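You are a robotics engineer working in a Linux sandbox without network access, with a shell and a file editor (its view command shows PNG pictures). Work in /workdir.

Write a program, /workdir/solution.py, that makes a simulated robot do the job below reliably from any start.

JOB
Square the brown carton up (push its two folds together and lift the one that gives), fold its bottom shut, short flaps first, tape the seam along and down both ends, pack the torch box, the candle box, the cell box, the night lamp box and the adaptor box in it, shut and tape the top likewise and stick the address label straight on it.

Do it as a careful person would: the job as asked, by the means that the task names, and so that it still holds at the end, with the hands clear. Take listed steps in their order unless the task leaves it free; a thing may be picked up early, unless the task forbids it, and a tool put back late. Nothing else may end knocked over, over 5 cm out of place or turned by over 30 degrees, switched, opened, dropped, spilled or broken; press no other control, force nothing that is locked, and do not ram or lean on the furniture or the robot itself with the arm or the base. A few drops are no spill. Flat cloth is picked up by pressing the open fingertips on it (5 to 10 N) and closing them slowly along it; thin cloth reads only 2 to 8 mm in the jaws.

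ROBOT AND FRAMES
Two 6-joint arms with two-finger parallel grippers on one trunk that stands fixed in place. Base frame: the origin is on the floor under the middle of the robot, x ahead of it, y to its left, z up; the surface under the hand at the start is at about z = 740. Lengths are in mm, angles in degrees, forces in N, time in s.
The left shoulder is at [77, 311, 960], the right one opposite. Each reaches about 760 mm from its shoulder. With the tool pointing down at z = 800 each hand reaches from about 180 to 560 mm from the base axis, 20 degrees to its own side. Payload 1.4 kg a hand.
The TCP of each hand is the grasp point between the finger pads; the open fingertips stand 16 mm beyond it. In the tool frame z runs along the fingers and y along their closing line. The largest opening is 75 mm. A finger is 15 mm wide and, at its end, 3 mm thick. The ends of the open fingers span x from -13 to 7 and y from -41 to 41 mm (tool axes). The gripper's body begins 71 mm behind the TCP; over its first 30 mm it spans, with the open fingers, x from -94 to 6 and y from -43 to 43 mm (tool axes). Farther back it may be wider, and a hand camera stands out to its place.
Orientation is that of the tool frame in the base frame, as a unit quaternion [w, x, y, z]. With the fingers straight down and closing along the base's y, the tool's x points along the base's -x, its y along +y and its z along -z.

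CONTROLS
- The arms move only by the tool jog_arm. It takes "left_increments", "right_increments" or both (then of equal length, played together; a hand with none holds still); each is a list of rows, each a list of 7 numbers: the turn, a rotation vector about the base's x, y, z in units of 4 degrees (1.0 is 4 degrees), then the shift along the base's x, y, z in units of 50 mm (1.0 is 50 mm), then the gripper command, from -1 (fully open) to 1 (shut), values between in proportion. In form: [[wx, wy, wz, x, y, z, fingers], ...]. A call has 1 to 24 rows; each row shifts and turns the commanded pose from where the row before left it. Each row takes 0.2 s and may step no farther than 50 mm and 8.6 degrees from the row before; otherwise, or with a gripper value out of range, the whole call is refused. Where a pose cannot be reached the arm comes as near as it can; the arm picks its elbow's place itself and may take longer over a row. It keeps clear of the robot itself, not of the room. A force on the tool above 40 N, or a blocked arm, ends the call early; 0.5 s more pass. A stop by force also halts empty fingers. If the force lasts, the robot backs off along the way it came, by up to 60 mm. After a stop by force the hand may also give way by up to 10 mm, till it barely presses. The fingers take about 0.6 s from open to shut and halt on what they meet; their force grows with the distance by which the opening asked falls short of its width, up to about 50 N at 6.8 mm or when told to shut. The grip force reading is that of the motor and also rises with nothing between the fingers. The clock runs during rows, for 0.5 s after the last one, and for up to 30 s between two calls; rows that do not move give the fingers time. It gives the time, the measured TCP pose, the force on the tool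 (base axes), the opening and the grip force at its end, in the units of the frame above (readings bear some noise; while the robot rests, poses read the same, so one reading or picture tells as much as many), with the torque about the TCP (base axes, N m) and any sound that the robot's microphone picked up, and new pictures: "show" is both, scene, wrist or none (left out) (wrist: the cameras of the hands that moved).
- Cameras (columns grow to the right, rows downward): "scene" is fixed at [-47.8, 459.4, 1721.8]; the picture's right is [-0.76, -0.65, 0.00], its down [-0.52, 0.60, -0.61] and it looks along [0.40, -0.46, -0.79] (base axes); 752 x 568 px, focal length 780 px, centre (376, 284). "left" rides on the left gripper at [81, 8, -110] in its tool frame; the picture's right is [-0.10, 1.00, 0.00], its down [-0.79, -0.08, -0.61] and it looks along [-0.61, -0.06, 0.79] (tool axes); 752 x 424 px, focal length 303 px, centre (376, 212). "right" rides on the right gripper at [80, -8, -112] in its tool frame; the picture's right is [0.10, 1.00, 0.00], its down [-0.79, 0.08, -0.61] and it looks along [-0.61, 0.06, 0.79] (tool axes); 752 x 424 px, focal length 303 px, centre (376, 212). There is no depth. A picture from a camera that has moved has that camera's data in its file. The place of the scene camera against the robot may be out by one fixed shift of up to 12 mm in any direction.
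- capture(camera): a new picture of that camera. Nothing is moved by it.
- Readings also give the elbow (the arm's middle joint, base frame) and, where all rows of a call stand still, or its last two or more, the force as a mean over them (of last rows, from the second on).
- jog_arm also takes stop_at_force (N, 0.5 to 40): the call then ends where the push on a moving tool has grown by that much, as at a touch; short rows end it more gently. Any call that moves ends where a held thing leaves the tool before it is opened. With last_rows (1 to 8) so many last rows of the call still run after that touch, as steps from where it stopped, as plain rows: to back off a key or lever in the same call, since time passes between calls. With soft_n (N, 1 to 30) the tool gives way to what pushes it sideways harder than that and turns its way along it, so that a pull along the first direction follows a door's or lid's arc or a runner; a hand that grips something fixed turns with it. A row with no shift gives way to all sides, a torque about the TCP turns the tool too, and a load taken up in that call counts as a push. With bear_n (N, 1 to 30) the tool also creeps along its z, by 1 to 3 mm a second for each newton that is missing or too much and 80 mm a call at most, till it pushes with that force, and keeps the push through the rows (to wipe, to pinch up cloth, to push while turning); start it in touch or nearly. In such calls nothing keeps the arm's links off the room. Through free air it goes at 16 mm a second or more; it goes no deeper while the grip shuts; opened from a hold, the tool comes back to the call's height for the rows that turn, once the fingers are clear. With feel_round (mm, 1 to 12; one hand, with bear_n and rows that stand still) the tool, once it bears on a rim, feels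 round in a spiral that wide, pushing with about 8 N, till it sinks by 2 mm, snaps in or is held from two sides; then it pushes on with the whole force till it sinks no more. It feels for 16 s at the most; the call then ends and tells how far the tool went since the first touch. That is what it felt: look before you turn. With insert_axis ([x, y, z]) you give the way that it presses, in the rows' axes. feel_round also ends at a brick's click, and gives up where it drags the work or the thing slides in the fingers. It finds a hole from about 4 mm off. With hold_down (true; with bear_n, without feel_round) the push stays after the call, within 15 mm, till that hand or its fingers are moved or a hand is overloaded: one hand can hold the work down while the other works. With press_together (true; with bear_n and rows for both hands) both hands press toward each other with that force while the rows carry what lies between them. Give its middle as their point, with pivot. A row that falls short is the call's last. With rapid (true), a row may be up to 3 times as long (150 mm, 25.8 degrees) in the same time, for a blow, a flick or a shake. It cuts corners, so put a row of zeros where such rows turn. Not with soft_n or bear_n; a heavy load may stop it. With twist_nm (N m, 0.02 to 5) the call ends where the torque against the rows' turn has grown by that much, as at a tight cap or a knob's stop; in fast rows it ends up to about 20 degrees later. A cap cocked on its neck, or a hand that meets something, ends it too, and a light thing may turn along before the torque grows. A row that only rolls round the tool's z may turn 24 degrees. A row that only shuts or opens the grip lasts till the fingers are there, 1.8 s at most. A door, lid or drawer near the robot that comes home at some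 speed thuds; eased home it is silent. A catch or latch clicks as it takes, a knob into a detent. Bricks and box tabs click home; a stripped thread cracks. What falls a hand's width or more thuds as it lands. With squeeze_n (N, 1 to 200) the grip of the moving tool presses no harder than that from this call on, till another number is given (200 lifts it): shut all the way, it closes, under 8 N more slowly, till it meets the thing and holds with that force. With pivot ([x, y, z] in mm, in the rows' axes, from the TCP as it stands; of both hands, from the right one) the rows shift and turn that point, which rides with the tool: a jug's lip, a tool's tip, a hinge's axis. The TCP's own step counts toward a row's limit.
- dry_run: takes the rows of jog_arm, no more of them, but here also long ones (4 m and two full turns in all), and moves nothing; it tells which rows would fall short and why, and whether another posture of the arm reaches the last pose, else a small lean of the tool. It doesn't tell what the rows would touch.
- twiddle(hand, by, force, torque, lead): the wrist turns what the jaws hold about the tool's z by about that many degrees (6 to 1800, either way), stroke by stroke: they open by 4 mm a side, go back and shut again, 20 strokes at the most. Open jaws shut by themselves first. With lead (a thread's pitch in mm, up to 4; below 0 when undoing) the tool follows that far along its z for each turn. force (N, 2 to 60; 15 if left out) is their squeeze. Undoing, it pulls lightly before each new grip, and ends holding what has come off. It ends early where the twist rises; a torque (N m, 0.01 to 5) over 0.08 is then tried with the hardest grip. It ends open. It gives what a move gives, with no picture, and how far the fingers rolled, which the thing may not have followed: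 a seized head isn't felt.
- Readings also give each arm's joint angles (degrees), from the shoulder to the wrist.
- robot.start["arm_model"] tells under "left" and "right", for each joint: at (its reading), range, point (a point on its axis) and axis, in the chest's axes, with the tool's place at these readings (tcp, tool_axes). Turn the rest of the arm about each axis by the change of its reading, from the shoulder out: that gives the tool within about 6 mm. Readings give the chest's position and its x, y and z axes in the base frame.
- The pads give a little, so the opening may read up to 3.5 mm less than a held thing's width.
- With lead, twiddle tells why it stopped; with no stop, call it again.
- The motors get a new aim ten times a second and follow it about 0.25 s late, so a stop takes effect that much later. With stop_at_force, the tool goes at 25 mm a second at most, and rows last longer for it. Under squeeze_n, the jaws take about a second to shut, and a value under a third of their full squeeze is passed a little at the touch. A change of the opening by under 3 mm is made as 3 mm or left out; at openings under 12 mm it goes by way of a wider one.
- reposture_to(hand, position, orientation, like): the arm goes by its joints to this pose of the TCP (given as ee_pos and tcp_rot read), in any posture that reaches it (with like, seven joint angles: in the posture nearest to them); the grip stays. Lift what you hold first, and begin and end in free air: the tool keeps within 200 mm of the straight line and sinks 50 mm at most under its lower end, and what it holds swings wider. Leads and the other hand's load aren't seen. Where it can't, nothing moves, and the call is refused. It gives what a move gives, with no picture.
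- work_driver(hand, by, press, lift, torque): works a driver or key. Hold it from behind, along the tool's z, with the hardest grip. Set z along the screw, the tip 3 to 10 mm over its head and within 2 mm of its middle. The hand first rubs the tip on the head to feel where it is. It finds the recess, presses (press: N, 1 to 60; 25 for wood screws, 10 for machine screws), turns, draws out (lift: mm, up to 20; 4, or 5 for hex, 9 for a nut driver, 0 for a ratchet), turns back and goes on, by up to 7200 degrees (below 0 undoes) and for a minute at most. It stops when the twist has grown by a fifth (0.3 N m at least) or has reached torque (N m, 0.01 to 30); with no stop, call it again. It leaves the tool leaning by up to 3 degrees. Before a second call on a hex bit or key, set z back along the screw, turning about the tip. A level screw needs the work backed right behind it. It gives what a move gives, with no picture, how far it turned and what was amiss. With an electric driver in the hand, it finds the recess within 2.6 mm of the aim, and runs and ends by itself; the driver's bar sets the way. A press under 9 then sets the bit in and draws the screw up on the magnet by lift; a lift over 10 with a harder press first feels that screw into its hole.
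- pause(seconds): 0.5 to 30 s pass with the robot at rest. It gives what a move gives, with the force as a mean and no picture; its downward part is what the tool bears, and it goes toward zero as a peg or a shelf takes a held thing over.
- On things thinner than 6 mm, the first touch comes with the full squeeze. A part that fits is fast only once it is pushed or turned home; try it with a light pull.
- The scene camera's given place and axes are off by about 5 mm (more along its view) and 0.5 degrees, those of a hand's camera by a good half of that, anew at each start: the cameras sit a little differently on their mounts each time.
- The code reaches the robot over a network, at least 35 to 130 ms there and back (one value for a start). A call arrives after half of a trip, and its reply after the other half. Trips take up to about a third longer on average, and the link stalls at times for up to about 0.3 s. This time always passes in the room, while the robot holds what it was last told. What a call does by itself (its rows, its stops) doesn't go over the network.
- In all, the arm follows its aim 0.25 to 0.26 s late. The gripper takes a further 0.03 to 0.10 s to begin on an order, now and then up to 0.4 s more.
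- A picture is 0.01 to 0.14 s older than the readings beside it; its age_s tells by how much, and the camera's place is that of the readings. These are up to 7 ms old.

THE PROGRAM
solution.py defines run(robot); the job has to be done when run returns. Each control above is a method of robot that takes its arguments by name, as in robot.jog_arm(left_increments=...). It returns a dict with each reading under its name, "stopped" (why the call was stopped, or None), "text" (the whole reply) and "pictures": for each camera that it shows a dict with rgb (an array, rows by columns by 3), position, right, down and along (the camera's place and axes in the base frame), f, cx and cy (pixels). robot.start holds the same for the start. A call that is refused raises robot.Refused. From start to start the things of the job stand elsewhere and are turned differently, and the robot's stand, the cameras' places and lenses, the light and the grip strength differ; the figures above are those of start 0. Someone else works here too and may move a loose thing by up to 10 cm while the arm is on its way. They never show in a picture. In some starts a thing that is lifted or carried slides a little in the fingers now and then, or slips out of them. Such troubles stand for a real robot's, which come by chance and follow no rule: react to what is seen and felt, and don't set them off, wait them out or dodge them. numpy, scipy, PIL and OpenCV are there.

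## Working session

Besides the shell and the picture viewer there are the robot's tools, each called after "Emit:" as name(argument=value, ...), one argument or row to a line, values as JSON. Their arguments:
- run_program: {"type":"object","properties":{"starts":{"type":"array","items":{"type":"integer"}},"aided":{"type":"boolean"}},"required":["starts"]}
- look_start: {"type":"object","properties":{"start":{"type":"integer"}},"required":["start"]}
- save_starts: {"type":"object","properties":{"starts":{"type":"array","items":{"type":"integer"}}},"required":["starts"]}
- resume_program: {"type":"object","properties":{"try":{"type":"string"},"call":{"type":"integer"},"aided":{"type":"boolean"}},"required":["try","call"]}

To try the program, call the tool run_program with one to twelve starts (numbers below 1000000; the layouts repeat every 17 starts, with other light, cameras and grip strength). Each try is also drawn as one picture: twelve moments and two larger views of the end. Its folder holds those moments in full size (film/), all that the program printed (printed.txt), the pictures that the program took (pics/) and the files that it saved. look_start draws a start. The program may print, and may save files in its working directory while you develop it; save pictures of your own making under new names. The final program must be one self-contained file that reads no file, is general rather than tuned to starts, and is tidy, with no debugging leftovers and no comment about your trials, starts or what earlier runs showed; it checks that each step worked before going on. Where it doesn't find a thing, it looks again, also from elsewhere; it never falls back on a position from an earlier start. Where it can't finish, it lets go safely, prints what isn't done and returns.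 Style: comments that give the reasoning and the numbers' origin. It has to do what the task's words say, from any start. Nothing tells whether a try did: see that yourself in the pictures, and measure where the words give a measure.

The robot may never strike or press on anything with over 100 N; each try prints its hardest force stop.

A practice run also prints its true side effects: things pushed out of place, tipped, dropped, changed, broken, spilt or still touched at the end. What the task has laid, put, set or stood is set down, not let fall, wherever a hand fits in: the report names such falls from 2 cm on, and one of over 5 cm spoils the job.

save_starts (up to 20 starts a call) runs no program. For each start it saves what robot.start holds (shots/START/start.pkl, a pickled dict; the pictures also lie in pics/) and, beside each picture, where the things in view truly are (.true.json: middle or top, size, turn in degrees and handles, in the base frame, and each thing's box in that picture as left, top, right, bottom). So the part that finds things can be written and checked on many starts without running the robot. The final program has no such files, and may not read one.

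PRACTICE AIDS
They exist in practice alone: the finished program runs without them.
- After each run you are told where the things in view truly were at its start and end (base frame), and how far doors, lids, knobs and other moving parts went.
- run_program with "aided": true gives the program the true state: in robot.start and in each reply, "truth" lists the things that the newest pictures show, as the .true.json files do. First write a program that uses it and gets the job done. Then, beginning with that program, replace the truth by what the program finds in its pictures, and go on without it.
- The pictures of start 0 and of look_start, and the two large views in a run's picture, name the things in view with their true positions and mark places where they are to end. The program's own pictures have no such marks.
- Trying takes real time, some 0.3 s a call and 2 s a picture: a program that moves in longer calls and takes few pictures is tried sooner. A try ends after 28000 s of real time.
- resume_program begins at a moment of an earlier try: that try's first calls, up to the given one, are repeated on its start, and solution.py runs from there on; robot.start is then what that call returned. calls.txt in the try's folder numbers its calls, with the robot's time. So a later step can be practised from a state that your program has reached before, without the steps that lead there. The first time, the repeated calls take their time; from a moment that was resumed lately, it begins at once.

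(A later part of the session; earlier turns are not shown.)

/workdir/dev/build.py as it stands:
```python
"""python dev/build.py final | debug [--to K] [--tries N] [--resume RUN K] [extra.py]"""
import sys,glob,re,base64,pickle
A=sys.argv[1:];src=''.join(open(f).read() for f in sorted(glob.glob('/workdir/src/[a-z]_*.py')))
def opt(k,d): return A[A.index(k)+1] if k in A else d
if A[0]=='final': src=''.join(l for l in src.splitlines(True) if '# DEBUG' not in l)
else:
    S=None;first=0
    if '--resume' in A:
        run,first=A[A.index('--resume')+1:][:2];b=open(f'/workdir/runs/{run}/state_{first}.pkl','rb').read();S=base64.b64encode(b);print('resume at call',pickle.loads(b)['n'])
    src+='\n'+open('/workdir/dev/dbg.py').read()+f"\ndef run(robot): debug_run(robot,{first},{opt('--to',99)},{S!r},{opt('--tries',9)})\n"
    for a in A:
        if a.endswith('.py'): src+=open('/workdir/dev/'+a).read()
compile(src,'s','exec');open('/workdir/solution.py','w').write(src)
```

```bash
cd /workdir && grep -E "grips|plan|why" runs/066_start118/out.txt | cut -c1-150; sed -n '/^def square_up/,/^def carry_carton/p' src/h_*.py
```

```text
  plan stand the carton [455.9 -41.7 -40.5] risk 0.49
     why | | | | | | | |
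  plan stand the carton [456.2 106.7 -23.2] risk 1.07
     why risk10:10 | | | | | | | |
  grips torch box 0.03 3.40
  plan move the torch box [ -2.1  37.6   1.4   0.  680.  211.5   2.6] risk 0.70
     why risk10:9 risk150:212 | | | | | |
  grips candle box 0.04 60.96
  plan move the candle box [  -1.1   27.     4.6    0.6  352.4 -150.   -90.8] risk 4.67
     why risk10:11 risk8:-4 risk8:-6 risk150:-150 | | | | | |
  grips cell box 0.71 0.27
  grips night lamp box 0.17 0.27
  grips adaptor box 0.44 0.36
  plan square up [ 17.   -3.   21.   20.4 -39.6] risk 0.03
  plan stand the carton [456.8 -40.7 -40. ] risk 0.49
     why risk10:15 | | | | | | | |
  plan square up [ 16.3  12.7   0.    9.2 -21.3] risk 0.04
def square_up(bot, attempt):
    for _ in range(4):
        row = plan_squaring(bot)
        bed, start = bot.things["carton"].bed(), bot.things["carton"].corner
        bot.travel("right", raised(45) @ cage(bed, row, start, BESIDE)[0], opening=cage_width(start))
        bot.travel("left", (chock(bed, row, start, 8, 45) if start > AJAR else pin(bed, row, -18, 30))[0], opening=0)
        bot.confirm_carton()
        (push_open if start > AJAR else crack_open)(bot, row)
        if bot.things["carton"].corner > 70 and look_at_lying(bot).corner > 80:
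            return
    raise Trouble("the carton does not stay square")


# ---------------------------------------------------------------------------------------------
# Moving and turning the squared carton.
# ---------------------------------------------------------------------------------------------


def carry_carton(bot, goals):
```

```bash
cd /workdir && sed -n 46,75p src/i_*.py; sed -n '/^def plan_squaring/,/^def pin_ledge/p' src/h_*.py; head -20 runs/066_start118/out.txt | cut -c1-150
```

```text
    def risk(rows):
        at = poses(rows)
        # Both arms reach all four flaps best in the middle, with the seam running ahead and right.
        total = 0.1 * (((rows - (425, 15, -32)) / (60, 60, 12)) ** 2).sum(-1) + crowding(bot, move_balls(at, room))
        total = total + nearness(past_shoulder(at) + 45, 15)
        total = total + nearness(bot.table_margin(place_all(at, 0.7 * corners(shape.blocks()))), 6)
        # The longest reach is to the far flap, or down into the carton when it stands upright.
        hand, tool = ("right", shift(105, 0, 135) @ rx(25)) if on_flaps else ("left", shift(10, 0, 40))
        total = total + nearness(bot.arm[hand].joints(at @ tool @ DOWN)[1], 10)
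        for stage in APPROACH + [CHANGE_OVER, (-60, 12, 55), (-END - 12, -50, 45)] + TEAR_OFF[::3]:
            tool = gun_pose(at @ raised(TOP), *stage) @ WORK_GRIP
            total = total + bot.risk({"right": tool}, HANDLE[1], fixed, shut.but(pose=at).blocks(),
                                     {"right": gun}, alone=True, margin=4)
        return total

    goal = poses(choose(risk, (300, -150, -60), (520, 150, -10), "stand the carton"))
    return goal, move_balls(goal, room)


def pick_gun(bot, grip):
    """Take the gun by its handle and lift it. It must have been looked at."""
    right = bot.arm["right"]
    bot.hover("right", "gun", lambda gun: gun.pose @ grip @ raised(-55))
    tool = bot.things["gun"].pose @ grip
    bot.settle({"right": tool})
    if abs(bot.fingers("right", 0) - np.abs(grip[:3, 1]) @ HANDLE) > 6:
        raise Trouble("the gun's handle was missed")
    bot.things["gun"].pose = tool @ shift(0, origin(inverse(tool) @ right.pose)[1], 0) @ inverse(grip)
    bot.take("right", "gun", (vec(0, 0, GUN_WEIGHT), place(inverse(grip), GUN_BALANCE)))
    if bot.gun_home is None:
def plan_squaring(bot):
    """The hands' row for the carton where it lies, after sliding it if they have no room there."""
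    for bearable in (0.45, 0.9, 1.5, np.inf):
        carton = look_at_lying(bot)
        bed, (low, high) = carton.bed(), SQUARING_BOUNDS[carton.corner > AJAR]

        def beds(rows):
            return bed @ shift(rows[..., 5], rows[..., 6], 0) @ rz(rows[..., 7])

        def risk(rows):
            return (squaring_risk(bot, beds(rows), 2, rows) + 0.05 * norm(rows[:, 5:] / (60, 60, 15))
                    + crowding(bot, move_balls(beds(rows), sweep(carton))))

        here = partial(squaring_risk, bot, bed, carton.corner)
        # Sliding presses it flat again, so once it has begun to open more is put up with.
        stay = carton.corner > 25 or (least(here, low, high)[0] / (4 if carton.corner > 4 else 1)
                                      + crowding(bot, move_balls(bed, sweep(carton))) < bearable)
        goal = bed if stay else beds(choose(risk, *np.hstack([SQUARING_BOUNDS[False], SLIDING]), "square up", 600, 10))
        # Boxes are easier to get at now than when the carton stands next to them.
        room = np.vstack([move_balls(goal, sweep(carton)), work_place(bot, Carton(np.eye(4)))[1]])
        if stay:
            make_room(bot, room)
            if carton.corner < AJAR:
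                fetch_boxes(bot, room)
            return choose(here, low, high, "square up")
        slide_carton(bot, goal, room)


def pin_ledge(bot, bed, row):
gauge [-11.   -1.5   0. ] 0.7 [-0.8  0.5 -0.8 -4.9 -3.9 -1.3] [-0.5  0.9 -0.7 -0.4  0.4 -1. ]
   see #43 carton 0.98 [ 519. -195.  746.] -90.7 c 2.0 [0. 0. 0. 0.] err [ 0.  0. -0.] | [510, -115, 742] yaw -90.0 tilt 0 lw=2
   see #43 board 0.95 [889. -44. 873.] -0.6
   see #43 table 0.75 [ 693. -203.  740.] -0.8
   see #43 gun 0.96 [ 451. -528.  769.] 1.7 err [ 0. -1. -0.] 0.4 tilt 0
   see #43 feeder 0.92 [ 735. -368.  815.] 0.2 err [-1.  0.  0.] 0.9 tilt 0
   see #43 torch box 0.94 [411. 258. 759.] 33.7 err [-1.  2.  0.] 0.4 tilt 0
   see #43 candle box 0.99 [598. 130. 755.] -75.1 err [-0.  1.  0.] -0.4 tilt 0
   see #43 cell box 0.94 [723. 142. 752.] -32.1 err [0. 1. 0.] -0.4 tilt 0
   see #43 night lamp box 0.95 [570. 256. 760.] 2.4 err [-0.  2.  0.] 0.1 tilt 0
   see #43 adaptor box 0.96 [702. -43. 760.] 77.7 err [0. 1. 0.] -0.6 tilt 0
== 0 squaring the carton call 43 t=61 cpu=11
  view left 1.00 [-236.   265.8  347.1] [34. 26. 71. 56. 51. 17.]
  view right 1.00 [-233.8 -268.7  394.5] [-13.  -0.  92.  58.  98. -47.]
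   see #48 carton 0.97 [ 517. -196.  746.] -90.5 c 2.0 [0. 0. 0. 0.] err [-2. -2. -0.] | [510, -115, 742] yaw -90.0 tilt 0 lw=2 rw=2
  plan stand the carton [455.9 -41.7 -40.5] risk 0.49
     why | | | | | | | |
  plan stand the carton [456.2 106.7 -23.2] risk 1.07
     why risk10:10 | | | | | | | |
  grips torch box 0.03 3.40
```

```bash
cd /workdir && python dev/build.py debug --tries 14
```

```text
(no output)
```

Emit:
run_program(
  starts=[118,103,109,112,104,115,107,114,102,105],
  aided=true,
)

```text
start 118: the program ran to its end; ended at 1313 s after 833 calls; force stops 0; side effects: none; picture: runs/067_start118/film.png
truly, at the start (base frame, mm): brown carton middle [510.0, -115.0, 742.0], turned -90.0 degrees; torch box middle [398.0, 259.0, 759.0], turned 34.0 degrees; brown carton inside top [465.0, -115.0, 818.0], turned -90.0 degrees; candle box middle [586.0, 135.0, 755.0], turned -74.0 degrees; cell box middle [710.0, 148.0, 752.0], turned -31.0 degrees; night lamp box middle [556.0, 259.0, 760.0], turned 3.0 degrees; adaptor box middle [691.0, -37.0, 760.0], turned -101.0 degrees; address label middle [730.0, -360.0, 815.0], turned -90.0 degrees; leaking battery middle [475.0, 380.0, 771.0], turned -90.0 degrees; lantern hood middle [555.0, 530.0, 874.0], turned -90.0 degrees; red tape gun middle [539.0, -501.0, 769.0], turned 2.0 degrees; lantern globe middle [555.0, 530.0, 834.0], turned -90.0 degrees; reflector middle [555.0, 530.0, 820.0], turned -90.0 degrees; lamp unit middle [555.0, 530.0, 821.0], turned -90.0 degrees; screw collar middle [555.0, 530.0, 797.0], turned -90.0 degrees; brown carton right bottom flap middle [425.0, -300.0, 744.0], turned to -0.0 degrees (shut 90.0, open 0.0)
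truly, at the end (base frame, mm): brown carton middle [416.0, 40.0, 792.0], turned 159.0 degrees; candle box middle [492.0, 124.0, 762.0], turned -22.0 degrees; cell box middle [449.0, 142.0, 787.0], turned -21.0 degrees; adaptor box middle [744.0, -13.0, 760.0], turned -103.0 degrees; address label middle [730.0, -360.0, 815.0], turned -90.0 degrees; brown carton right top flap middle [342.0, 151.0, 877.0], turned to 1.2 degrees (shut 90.0, open 0.0); brown carton back top flap middle [476.0, 181.0, 881.0], turned to 1.4 degrees (shut 90.0, open 0.0); brown carton right wall middle [342.0, 151.0, 792.0], turned to 91.7 degrees (shut 90.0, open 0.0); leaking battery middle [475.0, 380.0, 771.0], turned -90.0 degrees; red tape gun middle [422.0, -459.0, 769.0], turned -94.0 degrees; lantern hood middle [555.0, 530.0, 874.0], turned -90.0 degrees; brown carton back wall middle [476.0, 182.0, 792.0], turned to 88.3 degrees (shut 90.0, open 0.0); brown carton front top flap middle [416.0, 40.0, 881.0], turned to 0.4 degrees (shut 90.0, open 0.0); lantern globe middle [555.0, 530.0, 834.0], turned -90.0 degrees; reflector middle [555.0, 530.0, 820.0], turned -90.0 degrees; brown carton right bottom flap middle [377.0, 136.0, 746.0], turned to 89.9 degrees (shut 90.0, open 0.0)
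truly, parts that move: brown carton right bottom flap turns from 90 (shut) to 0 (open) degrees: -0 at the start, -0.2 to 145.7 on the way, 89.9 at the end; brown carton back bottom flap turns from 90 (shut) to 0 (open) degrees: 0 at the start, -5.8 to 90.3 on the way, 90.2 at the end; brown carton back wall turns from 90 (shut) to 0 (open) degrees: 178 at the start, 45 to 178 on the way, 88.3 at the end; brown carton front bottom flap turns from 90 (shut) to 0 (open) degrees: 0 at the start, -0.1 to 90.3 on the way, 90.2 at the end; brown carton left bottom flap turns from 90 (shut) to 0 (open) degrees: 0 at the start, 0 to 149.4 on the way, 89.8 at the end; brown carton left wall turns from 90 (shut) to 0 (open) degrees: 2 at the start, 2 to 106.7 on the way, 91.7 at the end; brown carton left top flap turns from 90 (shut) to 0 (open) degrees: 0 at the start, -3 to 1.8 on the way, 0.3 at the end; brown carton front top flap turns from 90 (shut) to 0 (open) degrees: 0 at the start, -1.4 to 1.5 on the way, 0.4 at the end

start 103: the program ran to its end; ended at 1746 s after 1113 calls; force stops 0; side effects: parcel label is still touched; picture: runs/067_start103/film.png
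truly, at the start (base frame, mm): brown carton middle [285.0, -4.0, 742.0], turned -91.0 degrees; torch box middle [236.0, 354.0, 759.0], turned -23.0 degrees; brown carton inside top [241.0, -4.0, 818.0], turned -91.0 degrees; candle box middle [294.0, 196.0, 755.0], turned -8.0 degrees; cell box middle [460.0, 220.0, 752.0], turned -161.0 degrees; night lamp box middle [463.0, 332.0, 760.0], turned -158.0 degrees; adaptor box middle [513.0, 43.0, 760.0], turned 20.0 degrees; address label middle [503.0, -177.0, 815.0], turned -105.0 degrees; brown carton left wall middle [286.0, 31.0, 748.0], turned to 2.0 degrees (shut 90.0, open 0.0); brown carton back wall middle [283.0, -154.0, 751.0], turned to 178.0 degrees (shut 90.0, open 0.0); brown carton front bottom flap middle [196.0, -3.0, 742.0], turned to 0.0 degrees (shut 90.0, open 0.0); brown carton left bottom flap middle [201.0, 32.0, 748.0], turned to 0.0 degrees (shut 90.0, open 0.0); brown carton back bottom flap middle [194.0, -153.0, 751.0], turned to 0.0 degrees (shut 90.0, open 0.0); brown carton front top flap middle [374.0, -5.0, 742.0], turned to 0.0 degrees (shut 90.0, open 0.0); brown carton left top flap middle [371.0, 30.0, 748.0], turned to 0.0 degrees (shut 90.0, open 0.0); brown carton back top flap middle [372.0, -155.0, 751.0], turned to 0.0 degrees (shut 90.0, open 0.0)
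truly, at the end (base frame, mm): brown carton middle [413.0, 2.0, 792.0], turned 155.0 degrees; address label middle [325.0, -338.0, 1051.0], turned -149.0 degrees; red tape gun middle [351.0, -389.0, 769.0], turned 6.0 degrees; brown carton right top flap middle [376.0, 105.0, 839.0], turned to 90.0 degrees (shut 90.0, open 0.0); label feeder middle [434.0, -180.0, 777.0], turned -90.0 degrees; leaking battery middle [275.0, 530.0, 771.0], turned -90.0 degrees; brown carton back top flap middle [456.0, 110.0, 843.0], turned to 90.3 degrees (shut 90.0, open 0.0); brown carton right wall middle [341.0, 120.0, 792.0], turned to 87.7 degrees (shut 90.0, open 0.0); lantern hood middle [355.0, 680.0, 874.0], turned -90.0 degrees; scrap tray middle [425.0, 515.0, 755.0], turned -93.0 degrees; brown carton back wall middle [472.0, 144.0, 792.0], turned to 92.3 degrees (shut 90.0, open 0.0); brown carton front top flap middle [429.0, 37.0, 843.0], turned to 90.3 degrees (shut 90.0, open 0.0); lantern globe middle [355.0, 680.0, 834.0], turned -90.0 degrees; reflector middle [355.0, 680.0, 820.0], turned -90.0 degrees; lamp unit middle [355.0, 680.0, 821.0], turned -90.0 degrees; screw collar middle [355.0, 680.0, 797.0], turned -90.0 degrees
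truly, parts that move: brown carton left wall turns from 90 (shut) to 0 (open) degrees: 2 at the start, 2 to 102.1 on the way, 87.7 at the end; brown carton back wall turns from 90 (shut) to 0 (open) degrees: 178 at the start, 45 to 178 on the way, 92.3 at the end; brown carton front bottom flap turns from 90 (shut) to 0 (open) degrees: 0 at the start, -0.1 to 90.3 on the way, 90 at the end; brown carton left bottom flap turns from 90 (shut) to 0 (open) degrees: 0 at the start, -1.1 to 149.7 on the way, 89.7 at the end; brown carton back bottom flap turns from 90 (shut) to 0 (open) degrees: 0 at the start, -14.2 to 90.3 on the way, 90.2 at the end; brown carton front top flap turns from 90 (shut) to 0 (open) degrees: 0 at the start, -2 to 90.3 on the way, 90.3 at the end; brown carton left top flap turns from 90 (shut) to 0 (open) degrees: 0 at the start, -2.3 to 100.8 on the way, 90 at the end; brown carton back top flap turns from 90 (shut) to 0 (open) degrees: 0 at the start, -1.8 to 90.4 on the way, 90.3 at the end

start 109: the program ran to its end; ended at 1353 s after 864 calls; force stops 0; side effects: none; picture: runs/067_start109/film.png
truly, at the start (base frame, mm): brown carton middle [459.0, -157.0, 742.0], turned -89.0 degrees; torch box middle [555.0, 4.0, 759.0], turned -3.0 degrees; brown carton inside top [414.0, -158.0, 818.0], turned -89.0 degrees; candle box middle [373.0, 42.0, 755.0], turned 155.0 degrees; cell box middle [548.0, 123.0, 752.0], turned 152.0 degrees; night lamp box middle [455.0, 157.0, 760.0], turned -102.0 degrees; adaptor box middle [703.0, 127.0, 760.0], turned -91.0 degrees; address label middle [688.0, -383.0, 815.0], turned -102.0 degrees; lantern hood middle [505.0, 480.0, 874.0], turned -90.0 degrees;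 leaking battery middle [425.0, 330.0, 771.0], turned -90.0 degrees; lantern globe middle [505.0, 480.0, 834.0], turned -90.0 degrees; reflector middle [505.0, 480.0, 820.0], turned -90.0 degrees; lamp unit middle [505.0, 480.0, 821.0], turned -90.0 degrees; screw collar middle [505.0, 480.0, 797.0], turned -90.0 degrees; lantern base middle [505.0, 480.0, 766.0], turned -90.0 degrees; brown carton right bottom flap middle [376.0, -343.0, 744.0], turned to -0.0 degrees (shut 90.0, open 0.0)
truly, at the end (base frame, mm): brown carton middle [403.0, 7.0, 792.0], turned 152.0 degrees; address label middle [434.0, 79.0, 845.0], turned -117.0 degrees; lantern hood middle [505.0, 480.0, 874.0], turned -90.0 degrees; leaking battery middle [425.0, 330.0, 771.0], turned -90.0 degrees; lantern globe middle [505.0, 480.0, 834.0], turned -90.0 degrees; brown carton right top flap middle [371.0, 112.0, 836.0], turned to 94.5 degrees (shut 90.0, open 0.0); reflector middle [505.0, 480.0, 820.0], turned -90.0 degrees; lamp unit middle [505.0, 480.0, 821.0], turned -90.0 degrees; brown carton back top flap middle [451.0, 112.0, 843.0], turned to 90.3 degrees (shut 90.0, open 0.0); brown carton right wall middle [337.0, 129.0, 792.0], turned to 87.4 degrees (shut 90.0, open 0.0); screw collar middle [505.0, 480.0, 797.0], turned -90.0 degrees; brown carton back wall middle [469.0, 146.0, 792.0], turned to 92.6 degrees (shut 90.0, open 0.0); brown carton front top flap middle [420.0, 41.0, 843.0], turned to 90.3 degrees (shut 90.0, open 0.0); lantern base middle [505.0, 480.0, 766.0], turned -90.0 degrees; scrap tray middle [575.0, 315.0, 755.0], turned -93.0 degrees; brown carton left top flap middle [500.0, 41.0, 839.0], turned to 90.0 degrees (shut 90.0, open 0.0)
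truly, parts that move: brown carton right bottom flap turns from 90 (shut) to 0 (open) degrees: -0 at the start, -0 to 151.1 on the way, 89.7 at the end; brown carton back bottom flap turns from 90 (shut) to 0 (open) degrees: 0 at the start, -8.1 to 90.4 on the way, 90 at the end; brown carton back wall turns from 90 (shut) to 0 (open) degrees: 178 at the start, 45 to 178 on the way, 92.6 at the end; brown carton front bottom flap turns from 90 (shut) to 0 (open) degrees: 0 at the start, -2.6 to 90.3 on the way, 90 at the end; brown carton back top flap turns from 90 (shut) to 0 (open) degrees: 0 at the start, -2.3 to 90.5 on the way, 90.3 at the end; brown carton left bottom flap turns from 90 (shut) to 0 (open) degrees: 0 at the start, 0 to 149.2 on the way, 89.7 at the end; brown carton left wall turns from 90 (shut) to 0 (open) degrees: 2 at the start, 2 to 103.1 on the way, 87.4 at the end; brown carton left top flap turns from 90 (shut) to 0 (open) degrees: 0 at the start, -4.1 to 100.9 on the way, 90 at the end

start 112: the program ran to its end; ended at 1480 s after 1006 calls; force stops 0; side effects: none; picture: runs/067_start112/film.png
truly, at the start (base frame, mm): brown carton middle [377.0, -77.0, 742.0], turned -84.0 degrees; torch box middle [500.0, 255.0, 759.0], turned 158.0 degrees; brown carton inside top [333.0, -81.0, 818.0], turned -84.0 degrees; candle box middle [376.0, 134.0, 755.0], turned 164.0 degrees; cell box middle [605.0, 89.0, 752.0], turned -116.0 degrees; night lamp box middle [671.0, 215.0, 760.0], turned -164.0 degrees; adaptor box middle [597.0, -139.0, 760.0], turned -12.0 degrees; address label middle [677.0, -294.0, 815.0], turned -78.0 degrees; brown carton back wall middle [392.0, -226.0, 751.0], turned to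 178.0 degrees (shut 90.0, open 0.0); brown carton back bottom flap middle [303.0, -234.0, 751.0], turned to 0.0 degrees (shut 90.0, open 0.0); brown carton right wall middle [395.0, -261.0, 744.0], turned to 2.0 degrees (shut 90.0, open 0.0); brown carton front bottom flap middle [289.0, -85.0, 742.0], turned to 0.0 degrees (shut 90.0, open 0.0); brown carton right bottom flap middle [311.0, -269.0, 744.0], turned to -0.0 degrees (shut 90.0, open 0.0); leaking battery middle [425.0, 430.0, 771.0], turned -90.0 degrees; brown carton left wall middle [374.0, -42.0, 748.0], turned to 2.0 degrees (shut 90.0, open 0.0); brown carton back top flap middle [480.0, -217.0, 751.0], turned to 0.0 degrees (shut 90.0, open 0.0)
truly, at the end (base frame, mm): brown carton middle [376.0, 5.0, 792.0], turned 149.0 degrees; address label middle [417.0, 78.0, 845.0], turned -121.0 degrees; leaking battery middle [425.0, 430.0, 771.0], turned -90.0 degrees; brown carton right top flap middle [349.0, 113.0, 831.0], turned to 102.1 degrees (shut 90.0, open 0.0); brown carton back top flap middle [429.0, 108.0, 843.0], turned to 90.3 degrees (shut 90.0, open 0.0); lantern hood middle [505.0, 580.0, 874.0], turned -90.0 degrees; brown carton right wall middle [316.0, 130.0, 792.0], turned to 87.4 degrees (shut 90.0, open 0.0); brown carton back wall middle [449.0, 141.0, 792.0], turned to 92.6 degrees (shut 90.0, open 0.0); lantern globe middle [505.0, 580.0, 834.0], turned -90.0 degrees; reflector middle [505.0, 580.0, 820.0], turned -90.0 degrees; lamp unit middle [505.0, 580.0, 821.0], turned -90.0 degrees; brown carton front top flap middle [395.0, 38.0, 843.0], turned to 90.2 degrees (shut 90.0, open 0.0); screw collar middle [505.0, 580.0, 797.0], turned -90.0 degrees; scrap tray middle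 [575.0, 415.0, 755.0], turned -93.0 degrees; brown carton left top flap middle [475.0, 34.0, 839.0], turned to 89.9 degrees (shut 90.0, open 0.0); red tape gun middle [547.0, -461.0, 769.0], turned -3.0 degrees
truly, parts that move: brown carton back wall turns from 90 (shut) to 0 (open) degrees: 178 at the start, 45.2 to 178 on the way, 92.6 at the end; brown carton back bottom flap turns from 90 (shut) to 0 (open) degrees: 0 at the start, -9.2 to 90.4 on the way, 90.1 at the end; brown carton right wall turns from 90 (shut) to 0 (open) degrees: 2 at the start, 2 to 134.8 on the way, 87.4 at the end; brown carton front bottom flap turns from 90 (shut) to 0 (open) degrees: 0 at the start, -4.5 to 90.4 on the way, 90 at the end; brown carton right bottom flap turns from 90 (shut) to 0 (open) degrees: -0 at the start, -0.2 to 152.1 on the way, 89.7 at the end; brown carton left wall turns from 90 (shut) to 0 (open) degrees: 2 at the start, 2 to 96.3 on the way, 87.4 at the end; brown carton back top flap turns from 90 (shut) to 0 (open) degrees: 0 at the start, -15.2 to 90.7 on the way, 90.3 at the end; brown carton left bottom flap turns from 90 (shut) to 0 (open) degrees: 0 at the start, 0 to 153.6 on the way, 89.7 at the end

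start 104: the program ran to its end; ended at 1156 s after 758 calls; force stops 0; side effects: none; picture: runs/067_start104/film.png
truly, at the start (base frame, mm): brown carton middle [425.0, -13.0, 742.0], turned -89.0 degrees; torch box middle [395.0, 249.0, 759.0], turned -177.0 degrees; brown carton inside top [380.0, -14.0, 818.0], turned -89.0 degrees; candle box middle [575.0, 169.0, 755.0], turned -67.0 degrees; cell box middle [408.0, 336.0, 752.0], turned 20.0 degrees; night lamp box middle [394.0, 169.0, 760.0], turned -74.0 degrees; adaptor box middle [639.0, -28.0, 760.0], turned -106.0 degrees; address label middle [654.0, -234.0, 815.0], turned -108.0 degrees; brown carton left bottom flap middle [339.0, 21.0, 748.0], turned to 0.0 degrees (shut 90.0, open 0.0); red tape gun middle [427.0, -345.0, 769.0], turned 6.0 degrees; brown carton left wall middle [424.0, 22.0, 748.0], turned to 2.0 degrees (shut 90.0, open 0.0); brown carton front bottom flap middle [336.0, -14.0, 742.0], turned to 0.0 degrees (shut 90.0, open 0.0); leaking battery middle [375.0, 480.0, 771.0], turned -90.0 degrees; brown carton left top flap middle [509.0, 23.0, 748.0], turned to 0.0 degrees (shut 90.0, open 0.0); brown carton right bottom flap middle [342.0, -199.0, 744.0], turned to -0.0 degrees (shut 90.0, open 0.0); brown carton front top flap middle [513.0, -12.0, 742.0], turned to 0.0 degrees (shut 90.0, open 0.0)
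truly, at the end (base frame, mm): brown carton middle [471.0, 136.0, 792.0], turned -26.0 degrees; address label middle [436.0, 67.0, 845.0], turned -116.0 degrees; red tape gun middle [429.0, -345.0, 769.0], turned 6.0 degrees; leaking battery middle [375.0, 480.0, 771.0], turned -90.0 degrees; brown carton left top flap middle [375.0, 99.0, 837.0], turned to 93.0 degrees (shut 90.0, open 0.0); brown carton front top flap middle [455.0, 102.0, 843.0], turned to 90.2 degrees (shut 90.0, open 0.0); brown carton left wall middle [340.0, 114.0, 792.0], turned to 87.4 degrees (shut 90.0, open 0.0); lantern hood middle [455.0, 630.0, 874.0], turned -90.0 degrees; lantern globe middle [455.0, 630.0, 834.0], turned -90.0 degrees; brown carton back top flap middle [427.0, 29.0, 843.0], turned to 90.2 degrees (shut 90.0, open 0.0); reflector middle [455.0, 630.0, 820.0], turned -90.0 degrees; scrap tray middle [525.0, 465.0, 755.0], turned -93.0 degrees; lamp unit middle [455.0, 630.0, 821.0], turned -90.0 degrees; screw collar middle [455.0, 630.0, 797.0], turned -90.0 degrees; brown carton right top flap middle [506.0, 32.0, 839.0], turned to 89.9 degrees (shut 90.0, open 0.0)
truly, parts that move: brown carton left bottom flap turns from 90 (shut) to 0 (open) degrees: 0 at the start, 0 to 145.5 on the way, 89.7 at the end; brown carton left wall turns from 90 (shut) to 0 (open) degrees: 2 at the start, 2 to 96.3 on the way, 87.4 at the end; brown carton front bottom flap turns from 90 (shut) to 0 (open) degrees: 0 at the start, -3 to 90.4 on the way, 90 at the end; brown carton left top flap turns from 90 (shut) to 0 (open) degrees: 0 at the start, 0 to 154 on the way, 93 at the end; brown carton right bottom flap turns from 90 (shut) to 0 (open) degrees: -0 at the start,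 -0 to 154.6 on the way, 89.7 at the end; brown carton front top flap turns from 90 (shut) to 0 (open) degrees: 0 at the start, -1.4 to 90.4 on the way, 90.2 at the end; brown carton back bottom flap turns from 90 (shut) to 0 (open) degrees: 0 at the start, -12.5 to 90.4 on the way, 90 at the end; brown carton right wall turns from 90 (shut) to 0 (open) degrees: 2 at the start, 2 to 135 on the way, 87.4 at the end

start 115: the program ran to its end; ended at 1246 s after 837 calls; force stops 0; side effects: none; picture: runs/067_start115/film.png
truly, at the start (base frame, mm): brown carton middle [467.0, -45.0, 742.0], turned -91.0 degrees; torch box middle [662.0, 232.0, 759.0], turned 159.0 degrees; brown carton inside top [423.0, -44.0, 818.0], turned -91.0 degrees; candle box middle [392.0, 127.0, 755.0], turned 15.0 degrees; cell box middle [527.0, 169.0, 752.0], turned 144.0 degrees; night lamp box middle [673.0, -106.0, 760.0], turned -136.0 degrees; adaptor box middle [666.0, 47.0, 760.0], turned -83.0 degrees; address label middle [648.0, -294.0, 815.0], turned -83.0 degrees; brown carton back bottom flap middle [376.0, -193.0, 751.0], turned to 0.0 degrees (shut 90.0, open 0.0); brown carton front bottom flap middle [378.0, -43.0, 742.0], turned to 0.0 degrees (shut 90.0, open 0.0); brown carton left bottom flap middle [383.0, -8.0, 748.0], turned to 0.0 degrees (shut 90.0, open 0.0); brown carton back wall middle [464.0, -195.0, 751.0], turned to 178.0 degrees (shut 90.0, open 0.0); leaking battery middle [425.0, 430.0, 771.0], turned -90.0 degrees; brown carton left wall middle [468.0, -10.0, 748.0], turned to 2.0 degrees (shut 90.0, open 0.0); lantern hood middle [505.0, 580.0, 874.0], turned -90.0 degrees; lantern globe middle [505.0, 580.0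, 834.0], turned -90.0 degrees
truly, at the end (base frame, mm): brown carton middle [418.0, -16.0, 792.0], turned 150.0 degrees; address label middle [455.0, 54.0, 846.0], turned -119.0 degrees; leaking battery middle [425.0, 430.0, 771.0], turned -90.0 degrees; brown carton right top flap middle [391.0, 90.0, 839.0], turned to 90.0 degrees (shut 90.0, open 0.0); lantern hood middle [505.0, 580.0, 874.0], turned -90.0 degrees; brown carton back top flap middle [470.0, 86.0, 843.0], turned to 90.3 degrees (shut 90.0, open 0.0); brown carton right wall middle [357.0, 108.0, 792.0], turned to 87.5 degrees (shut 90.0, open 0.0); red tape gun middle [471.0, -476.0, 769.0], turned -9.0 degrees; lantern globe middle [505.0, 580.0, 834.0], turned -90.0 degrees; reflector middle [505.0, 580.0, 820.0], turned -90.0 degrees; lamp unit middle [505.0, 580.0, 821.0], turned -90.0 degrees; brown carton back wall middle [490.0, 119.0, 792.0], turned to 92.5 degrees (shut 90.0, open 0.0); screw collar middle [505.0, 580.0, 797.0], turned -90.0 degrees; scrap tray middle [575.0, 415.0, 755.0], turned -93.0 degrees; brown carton front top flap middle [437.0, 17.0, 843.0], turned to 90.2 degrees (shut 90.0, open 0.0); lantern base middle [505.0, 580.0, 766.0], turned -90.0 degrees
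truly, parts that move: brown carton back bottom flap turns from 90 (shut) to 0 (open) degrees: 0 at the start, -10.2 to 90.4 on the way, 90 at the end; brown carton front bottom flap turns from 90 (shut) to 0 (open) degrees: 0 at the start, -3.8 to 90.4 on the way, 90 at the end; brown carton left bottom flap turns from 90 (shut) to 0 (open) degrees: 0 at the start, 0 to 151.9 on the way, 89.7 at the end; brown carton back wall turns from 90 (shut) to 0 (open) degrees: 178 at the start, 45 to 178 on the way, 92.5 at the end; brown carton left wall turns from 90 (shut) to 0 (open) degrees: 2 at the start, 2 to 135 on the way, 87.5 at the end; brown carton back top flap turns from 90 (shut) to 0 (open) degrees: 0 at the start, -3.2 to 90.4 on the way, 90.3 at the end; brown carton front top flap turns from 90 (shut) to 0 (open) degrees: 0 at the start, -3.2 to 90.3 on the way, 90.2 at the end; brown carton left top flap turns from 90 (shut) to 0 (open) degrees: 0 at the start, -3.2 to 106 on the way, 90 at the end

start 107: the program ran to its end; ended at 1081 s after 746 calls; force stops 0; side effects: none; picture: runs/067_start107/film.png
truly, at the start (base frame, mm): brown carton middle [410.0, 35.0, 742.0], turned -90.0 degrees; torch box middle [402.0, 399.0, 759.0], turned -8.0 degrees; brown carton inside top [365.0, 35.0, 818.0], turned -90.0 degrees; candle box middle [284.0, 288.0, 755.0], turned 93.0 degrees; cell box middle [648.0, 256.0, 752.0], turned -21.0 degrees; night lamp box middle [490.0, 240.0, 760.0], turned -4.0 degrees; adaptor box middle [606.0, 55.0, 760.0], turned -100.0 degrees; address label middle [630.0, -210.0, 815.0], turned -90.0 degrees; brown carton back bottom flap middle [321.0, -115.0, 751.0], turned to 0.0 degrees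 (shut 90.0, open 0.0); brown carton front bottom flap middle [321.0, 35.0, 742.0], turned to 0.0 degrees (shut 90.0, open 0.0); brown carton left bottom flap middle [325.0, 70.0, 748.0], turned to 0.0 degrees (shut 90.0, open 0.0); brown carton back wall middle [410.0, -115.0, 751.0], turned to 178.0 degrees (shut 90.0, open 0.0); brown carton left wall middle [410.0, 70.0, 748.0], turned to 2.0 degrees (shut 90.0, open 0.0); brown carton back top flap middle [499.0, -115.0, 751.0], turned to 0.0 degrees (shut 90.0, open 0.0); brown carton left top flap middle [495.0, 70.0, 748.0], turned to 0.0 degrees (shut 90.0, open 0.0); brown carton front top flap middle [499.0, 35.0, 742.0], turned to 0.0 degrees (shut 90.0, open 0.0)
truly, at the end (base frame, mm): brown carton middle [471.0, 134.0, 792.0], turned -26.0 degrees; address label middle [439.0, 69.0, 845.0], turned -116.0 degrees; red tape gun middle [440.0, -351.0, 769.0], turned 2.0 degrees; brown carton left top flap middle [374.0, 97.0, 838.0], turned to 91.3 degrees (shut 90.0, open 0.0); brown carton front top flap middle [454.0, 100.0, 843.0], turned to 90.3 degrees (shut 90.0, open 0.0); leaking battery middle [375.0, 530.0, 771.0], turned -90.0 degrees; brown carton left wall middle [339.0, 113.0, 792.0], turned to 87.4 degrees (shut 90.0, open 0.0); brown carton back top flap middle [426.0, 28.0, 843.0], turned to 90.2 degrees (shut 90.0, open 0.0); lantern hood middle [455.0, 680.0, 874.0], turned -90.0 degrees; scrap tray middle [525.0, 515.0, 755.0], turned -93.0 degrees; brown carton right top flap middle [506.0, 30.0, 839.0], turned to 89.9 degrees (shut 90.0, open 0.0); lantern globe middle [455.0, 680.0, 834.0], turned -90.0 degrees
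truly, parts that move: brown carton back bottom flap turns from 90 (shut) to 0 (open) degrees: 0 at the start, -15.1 to 90.3 on the way, 90 at the end; brown carton front bottom flap turns from 90 (shut) to 0 (open) degrees: 0 at the start, -4.3 to 90.4 on the way, 90 at the end; brown carton left bottom flap turns from 90 (shut) to 0 (open) degrees: 0 at the start, -0.2 to 147.4 on the way, 89.7 at the end; brown carton back wall turns from 90 (shut) to 0 (open) degrees: 178 at the start, 45 to 178 on the way, 92.6 at the end; brown carton left wall turns from 90 (shut) to 0 (open) degrees: 2 at the start, 2 to 98.9 on the way, 87.4 at the end; brown carton back top flap turns from 90 (shut) to 0 (open) degrees: 0 at the start, -4.1 to 90.4 on the way, 90.2 at the end; brown carton left top flap turns from 90 (shut) to 0 (open) degrees: 0 at the start, 0 to 151.5 on the way, 91.3 at the end; brown carton front top flap turns from 90 (shut) to 0 (open) degrees: 0 at the start, -0.8 to 90.4 on the way, 90.3 at the end

start 114: the program ran to its end; ended at 1047 s after 713 calls; force stops 0; side effects: none; picture: runs/067_start114/film.png
truly, at the start (base frame, mm): brown carton middle [410.0, 35.0, 742.0], turned -90.0 degrees; torch box middle [343.0, 399.0, 759.0], turned 116.0 degrees; brown carton inside top [365.0, 35.0, 818.0], turned -90.0 degrees; candle box middle [605.0, 250.0, 755.0], turned -42.0 degrees; cell box middle [471.0, 354.0, 752.0], turned -162.0 degrees; night lamp box middle [302.0, 205.0, 760.0], turned -101.0 degrees; adaptor box middle [663.0, 0.0, 760.0], turned -79.0 degrees; address label middle [630.0, -210.0, 815.0], turned -90.0 degrees; leaking battery middle [375.0, 530.0, 771.0], turned -90.0 degrees; lantern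 hood middle [455.0, 680.0, 874.0], turned -90.0 degrees; lantern globe middle [455.0, 680.0, 834.0], turned -90.0 degrees; reflector middle [455.0, 680.0, 820.0], turned -90.0 degrees; lamp unit middle [455.0, 680.0, 821.0], turned -90.0 degrees; screw collar middle [455.0, 680.0, 797.0], turned -90.0 degrees; red tape gun middle [439.0, -351.0, 769.0], turned 2.0 degrees; lantern base middle [455.0, 680.0, 766.0], turned -90.0 degrees
truly, at the end (base frame, mm): brown carton middle [478.0, 134.0, 792.0], turned -27.0 degrees; address label middle [441.0, 67.0, 845.0], turned -118.0 degrees; red tape gun middle [439.0, -350.0, 769.0], turned 2.0 degrees; brown carton left top flap middle [380.0, 100.0, 839.0], turned to 90.3 degrees (shut 90.0, open 0.0); brown carton front top flap middle [460.0, 100.0, 843.0], turned to 90.2 degrees (shut 90.0, open 0.0); brown carton left wall middle [346.0, 116.0, 792.0], turned to 87.6 degrees (shut 90.0, open 0.0); leaking battery middle [375.0, 530.0, 771.0], turned -90.0 degrees; brown carton back top flap middle [430.0, 29.0, 843.0], turned to 90.2 degrees (shut 90.0, open 0.0); lantern hood middle [455.0, 680.0, 874.0], turned -90.0 degrees; scrap tray middle [525.0, 515.0, 755.0], turned -93.0 degrees; brown carton right top flap middle [510.0, 29.0, 839.0], turned to 89.9 degrees (shut 90.0, open 0.0); lantern globe middle [455.0, 680.0, 834.0], turned -90.0 degrees
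truly, parts that move: brown carton right bottom flap turns from 90 (shut) to 0 (open) degrees: -0 at the start, -0.9 to 151.8 on the way, 89.7 at the end; brown carton right wall turns from 90 (shut) to 0 (open) degrees: 2 at the start, 2 to 135 on the way, 87.6 at the end; brown carton back bottom flap turns from 90 (shut) to 0 (open) degrees: 0 at the start, -14.2 to 90.4 on the way, 90 at the end; brown carton back wall turns from 90 (shut) to 0 (open) degrees: 178 at the start, 45 to 178 on the way, 92.4 at the end; brown carton right top flap turns from 90 (shut) to 0 (open) degrees: -0 at the start, -4.2 to 100.9 on the way, 89.9 at the end; brown carton left top flap turns from 90 (shut) to 0 (open) degrees: 0 at the start, 0 to 149.6 on the way, 90.3 at the end; brown carton left wall turns from 90 (shut) to 0 (open) degrees: 2 at the start, 2 to 97.3 on the way, 87.6 at the end; brown carton left bottom flap turns from 90 (shut) to 0 (open) degrees: 0 at the start, 0 to 147.9 on the way, 89.7 at the end

start 102: the program ran to its end; ended at 1488 s after 949 calls; force stops 1, the hardest at 47 N; side effects: none; picture: runs/067_start102/film.png
truly, at the start (base frame, mm): brown carton middle [357.0, -87.0, 742.0], turned -97.0 degrees; torch box middle [278.0, 232.0, 759.0], turned 166.0 degrees; brown carton inside top [313.0, -81.0, 818.0], turned -97.0 degrees; candle box middle [257.0, 123.0, 755.0], turned 158.0 degrees; cell box middle [394.0, 113.0, 752.0], turned -141.0 degrees; night lamp box middle [498.0, 177.0, 760.0], turned 177.0 degrees; adaptor box middle [508.0, 80.0, 760.0], turned -115.0 degrees; address label middle [618.0, -350.0, 815.0], turned -74.0 degrees; brown carton back bottom flap middle [249.0, -224.0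, 751.0], turned to 0.0 degrees (shut 90.0, open 0.0); brown carton back wall middle [337.0, -236.0, 751.0], turned to 178.0 degrees (shut 90.0, open 0.0); brown carton front bottom flap middle [269.0, -76.0, 742.0], turned to 0.0 degrees (shut 90.0, open 0.0); brown carton left bottom flap middle [277.0, -41.0, 748.0], turned to 0.0 degrees (shut 90.0, open 0.0); brown carton left wall middle [361.0, -52.0, 748.0], turned to 2.0 degrees (shut 90.0, open 0.0); brown carton back top flap middle [425.0, -247.0, 751.0], turned to 0.0 degrees (shut 90.0, open 0.0); brown carton front top flap middle [445.0, -99.0, 742.0], turned to 0.0 degrees (shut 90.0, open 0.0); brown carton left top flap middle [446.0, -63.0, 748.0], turned to 0.0 degrees (shut 90.0, open 0.0)
truly, at the end (base frame, mm): brown carton middle [399.0, 8.0, 792.0], turned 154.0 degrees; address label middle [438.0, 85.0, 845.0], turned -115.0 degrees; lantern hood middle [405.0, 580.0, 874.0], turned -90.0 degrees; leaking battery middle [325.0, 430.0, 771.0], turned -90.0 degrees; red tape gun middle [394.0, -433.0, 769.0], turned -3.0 degrees; brown carton right top flap middle [364.0, 112.0, 837.0], turned to 93.5 degrees (shut 90.0, open 0.0); lantern globe middle [405.0, 580.0, 834.0], turned -90.0 degrees; brown carton back top flap middle [444.0, 114.0, 843.0], turned to 90.3 degrees (shut 90.0, open 0.0); reflector middle [405.0, 580.0, 820.0], turned -90.0 degrees; brown carton right wall middle [329.0, 127.0, 792.0], turned to 87.5 degrees (shut 90.0, open 0.0); lamp unit middle [405.0, 580.0, 821.0], turned -90.0 degrees; scrap tray middle [475.0, 415.0, 755.0], turned -93.0 degrees; brown carton back wall middle [460.0, 149.0, 792.0], turned to 92.5 degrees (shut 90.0, open 0.0); screw collar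 middle [405.0, 580.0, 797.0], turned -90.0 degrees; brown carton front top flap middle [416.0, 42.0, 843.0], turned to 90.2 degrees (shut 90.0, open 0.0); lantern base middle [405.0, 580.0, 766.0], turned -90.0 degrees
truly, parts that move: brown carton back bottom flap turns from 90 (shut) to 0 (open) degrees: 0 at the start, -13.2 to 90.4 on the way, 90 at the end; brown carton back wall turns from 90 (shut) to 0 (open) degrees: 178 at the start, 45 to 178 on the way, 92.5 at the end; brown carton front bottom flap turns from 90 (shut) to 0 (open) degrees: 0 at the start, -4.4 to 90.3 on the way, 90 at the end; brown carton left bottom flap turns from 90 (shut) to 0 (open) degrees: 0 at the start, 0 to 150.9 on the way, 89.7 at the end; brown carton left wall turns from 90 (shut) to 0 (open) degrees: 2 at the start, 2 to 97.7 on the way, 87.5 at the end; brown carton back top flap turns from 90 (shut) to 0 (open) degrees: 0 at the start, -34.7 to 90.4 on the way, 90.3 at the end; brown carton front top flap turns from 90 (shut) to 0 (open) degrees: 0 at the start, -3.7 to 90.3 on the way, 90.2 at the end; brown carton left top flap turns from 90 (shut) to 0 (open) degrees: 0 at the start, -3.4 to 100.7 on the way, 89.9 at the end

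start 105: the program ran to its end; ended at 1221 s after 808 calls; force stops 1, the hardest at 42 N; side effects: none; picture: runs/067_start105/film.png
truly, at the start (base frame, mm): brown carton middle [467.0, -10.0, 742.0], turned -82.0 degrees; torch box middle [336.0, 298.0, 759.0], turned 4.0 degrees; brown carton inside top [423.0, -16.0, 818.0], turned -82.0 degrees; candle box middle [330.0, 175.0, 755.0], turned -66.0 degrees; cell box middle [512.0, 279.0, 752.0], turned -51.0 degrees; night lamp box middle [647.0, 275.0, 760.0], turned 104.0 degrees; adaptor box middle [643.0, 174.0, 760.0], turned 120.0 degrees; address label middle [659.0, -273.0, 815.0], turned -104.0 degrees; brown carton front bottom flap middle [379.0, -23.0, 742.0], turned to 0.0 degrees (shut 90.0, open 0.0); brown carton left bottom flap middle [378.0, 12.0, 748.0], turned to 0.0 degrees (shut 90.0, open 0.0); brown carton back bottom flap middle [401.0, -171.0, 751.0], turned to 0.0 degrees (shut 90.0, open 0.0); brown carton left wall middle [462.0, 25.0, 748.0], turned to 2.0 degrees (shut 90.0, open 0.0); brown carton back wall middle [489.0, -158.0, 751.0], turned to 178.0 degrees (shut 90.0, open 0.0); leaking battery middle [375.0, 480.0, 771.0], turned -90.0 degrees; lantern hood middle [455.0, 630.0, 874.0], turned -90.0 degrees; lantern globe middle [455.0, 630.0, 834.0], turned -90.0 degrees
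truly, at the end (base frame, mm): brown carton middle [415.0, 6.0, 792.0], turned 156.0 degrees; address label middle [703.0, -368.0, 788.0], turned -16.0 degrees; brown carton right top flap middle [377.0, 109.0, 838.0], turned to 91.3 degrees (shut 90.0, open 0.0); leaking battery middle [375.0, 480.0, 771.0], turned -90.0 degrees; red tape gun middle [426.0, -436.0, 769.0], turned 12.0 degrees; brown carton back top flap middle [457.0, 114.0, 843.0], turned to 90.3 degrees (shut 90.0, open 0.0); brown carton right wall middle [342.0, 123.0, 792.0], turned to 87.4 degrees (shut 90.0, open 0.0); brown carton back wall middle [473.0, 149.0, 792.0], turned to 92.6 degrees (shut 90.0, open 0.0); lantern hood middle [455.0, 630.0, 874.0], turned -90.0 degrees; brown carton front top flap middle [431.0, 41.0, 843.0], turned to 90.3 degrees (shut 90.0, open 0.0); lantern globe middle [455.0, 630.0, 834.0], turned -90.0 degrees; scrap tray middle [525.0, 465.0, 755.0], turned -93.0 degrees; reflector middle [455.0, 630.0, 820.0], turned -90.0 degrees; lamp unit middle [455.0, 630.0, 821.0], turned -90.0 degrees; brown carton left top flap middle [510.0, 46.0, 839.0], turned to 90.0 degrees (shut 90.0, open 0.0); screw collar middle [455.0, 630.0, 797.0], turned -90.0 degrees
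truly, parts that move: brown carton front bottom flap turns from 90 (shut) to 0 (open) degrees: 0 at the start, -3.8 to 90.4 on the way, 90 at the end; brown carton left bottom flap turns from 90 (shut) to 0 (open) degrees: 0 at the start, 0 to 149.1 on the way, 89.7 at the end; brown carton back bottom flap turns from 90 (shut) to 0 (open) degrees: 0 at the start, -9.3 to 90.4 on the way, 90 at the end; brown carton left wall turns from 90 (shut) to 0 (open) degrees: 2 at the start, 2 to 96 on the way, 87.4 at the end; brown carton back wall turns from 90 (shut) to 0 (open) degrees: 178 at the start, 45 to 178 on the way, 92.6 at the end; brown carton front top flap turns from 90 (shut) to 0 (open) degrees: 0 at the start, -18.9 to 90.4 on the way, 90.3 at the end; brown carton left top flap turns from 90 (shut) to 0 (open) degrees: 0 at the start, -2.5 to 100.8 on the way, 90 at the end; brown carton back top flap turns from 90 (shut) to 0 (open) degrees: 0 at the start, -17.9 to 90.4 on the way, 90.3 at the end
```

```bash
cd /workdir; for s in 118 103 109 112 104 115 107 114 102 105; do echo "--- $s: $(tail -1 runs/067_start$s/out.txt | cut -c1-200)"; awk '/^==/{st=$2} /TROUBLE/{print NR" "st": "$0}' runs/067_start$s/out.txt | cut -c1-120; done
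```

```text
--- 118: END 10 packing the adaptor box: no room to move the adaptor box
207 3: !! TROUBLE the tape has a gap
312 7: !! TROUBLE stopped in row 4 (left hand): the arm was blocked (hand on something outside); the commanded pose is n
315 7: !! TROUBLE in let_go stopped in row 2 (left hand): the arm was blocked; the commanded pose is now the measured on
317 7: !! TROUBLE in let_go stopped in row 6 (left hand): the arm was blocked; the commanded pose is now the measured on
400 10: !! TROUBLE the adaptor box has been moved
411 10: !! TROUBLE no room to move the adaptor box
422 10: !! TROUBLE no room to move the adaptor box
433 10: !! TROUBLE no room to move the adaptor box
444 10: !! TROUBLE no room to move the adaptor box
455 10: !! TROUBLE no room to move the adaptor box
466 10: !! TROUBLE no room to move the adaptor box
477 10: !! TROUBLE no room to move the adaptor box
--- 103: END 15 taking the label: the feeder can't be found
35 0: !! TROUBLE the night lamp box has been moved
345 6: !! TROUBLE stopped in row 11 (left hand): the held thing left the tool; the commanded pose is now the measured on
362 6: !! TROUBLE the torch box has been moved
572 15: !! TROUBLE the feeder has been moved
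591 15: !! TROUBLE the feeder has been moved
603 15: !! TROUBLE the label was missed
616 15: !! TROUBLE the feeder can't be found
--- 109: END all done
--- 112: END all done
46 0: !! TROUBLE stopped in row 4 (left hand): the held thing left the tool; the commanded pose is now the measured one
74 0: !! TROUBLE the lower layer could not be pinned
350 11: !! TROUBLE a flap jams
361 11: !! TROUBLE a flap jams
459 12: !! TROUBLE the tape has a gap
--- 104: END all done
--- 115: END all done
239 8: !! TROUBLE stopped in row 5 (left hand): the held thing left the tool; the commanded pose is now the measured one
400 13: !! TROUBLE stopped in row 23 (right hand): the held thing left the tool; the commanded pose is now the measured 
--- 107: END all done
--- 114: END all done
--- 102: END all done
231 6: !! TROUBLE stopped in row 1 (left hand): the held thing left the tool; the commanded pose is now the measured one
274 8: !! TROUBLE stopped in row 4 (left hand): the held thing left the tool; the commanded pose is now the measured one
372 11: !! TROUBLE a flap jams
--- 105: END 15 taking the label: the feeder can't be found
402 15: !! TROUBLE stopped in row 3 (right hand): the force on the tool passed its limit at 42 N (the readings are from 
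415 15: !! TROUBLE the feeder can't be found
428 15: !! TROUBLE the feeder can't be found
447 15: !! TROUBLE the feeder can't be found
```

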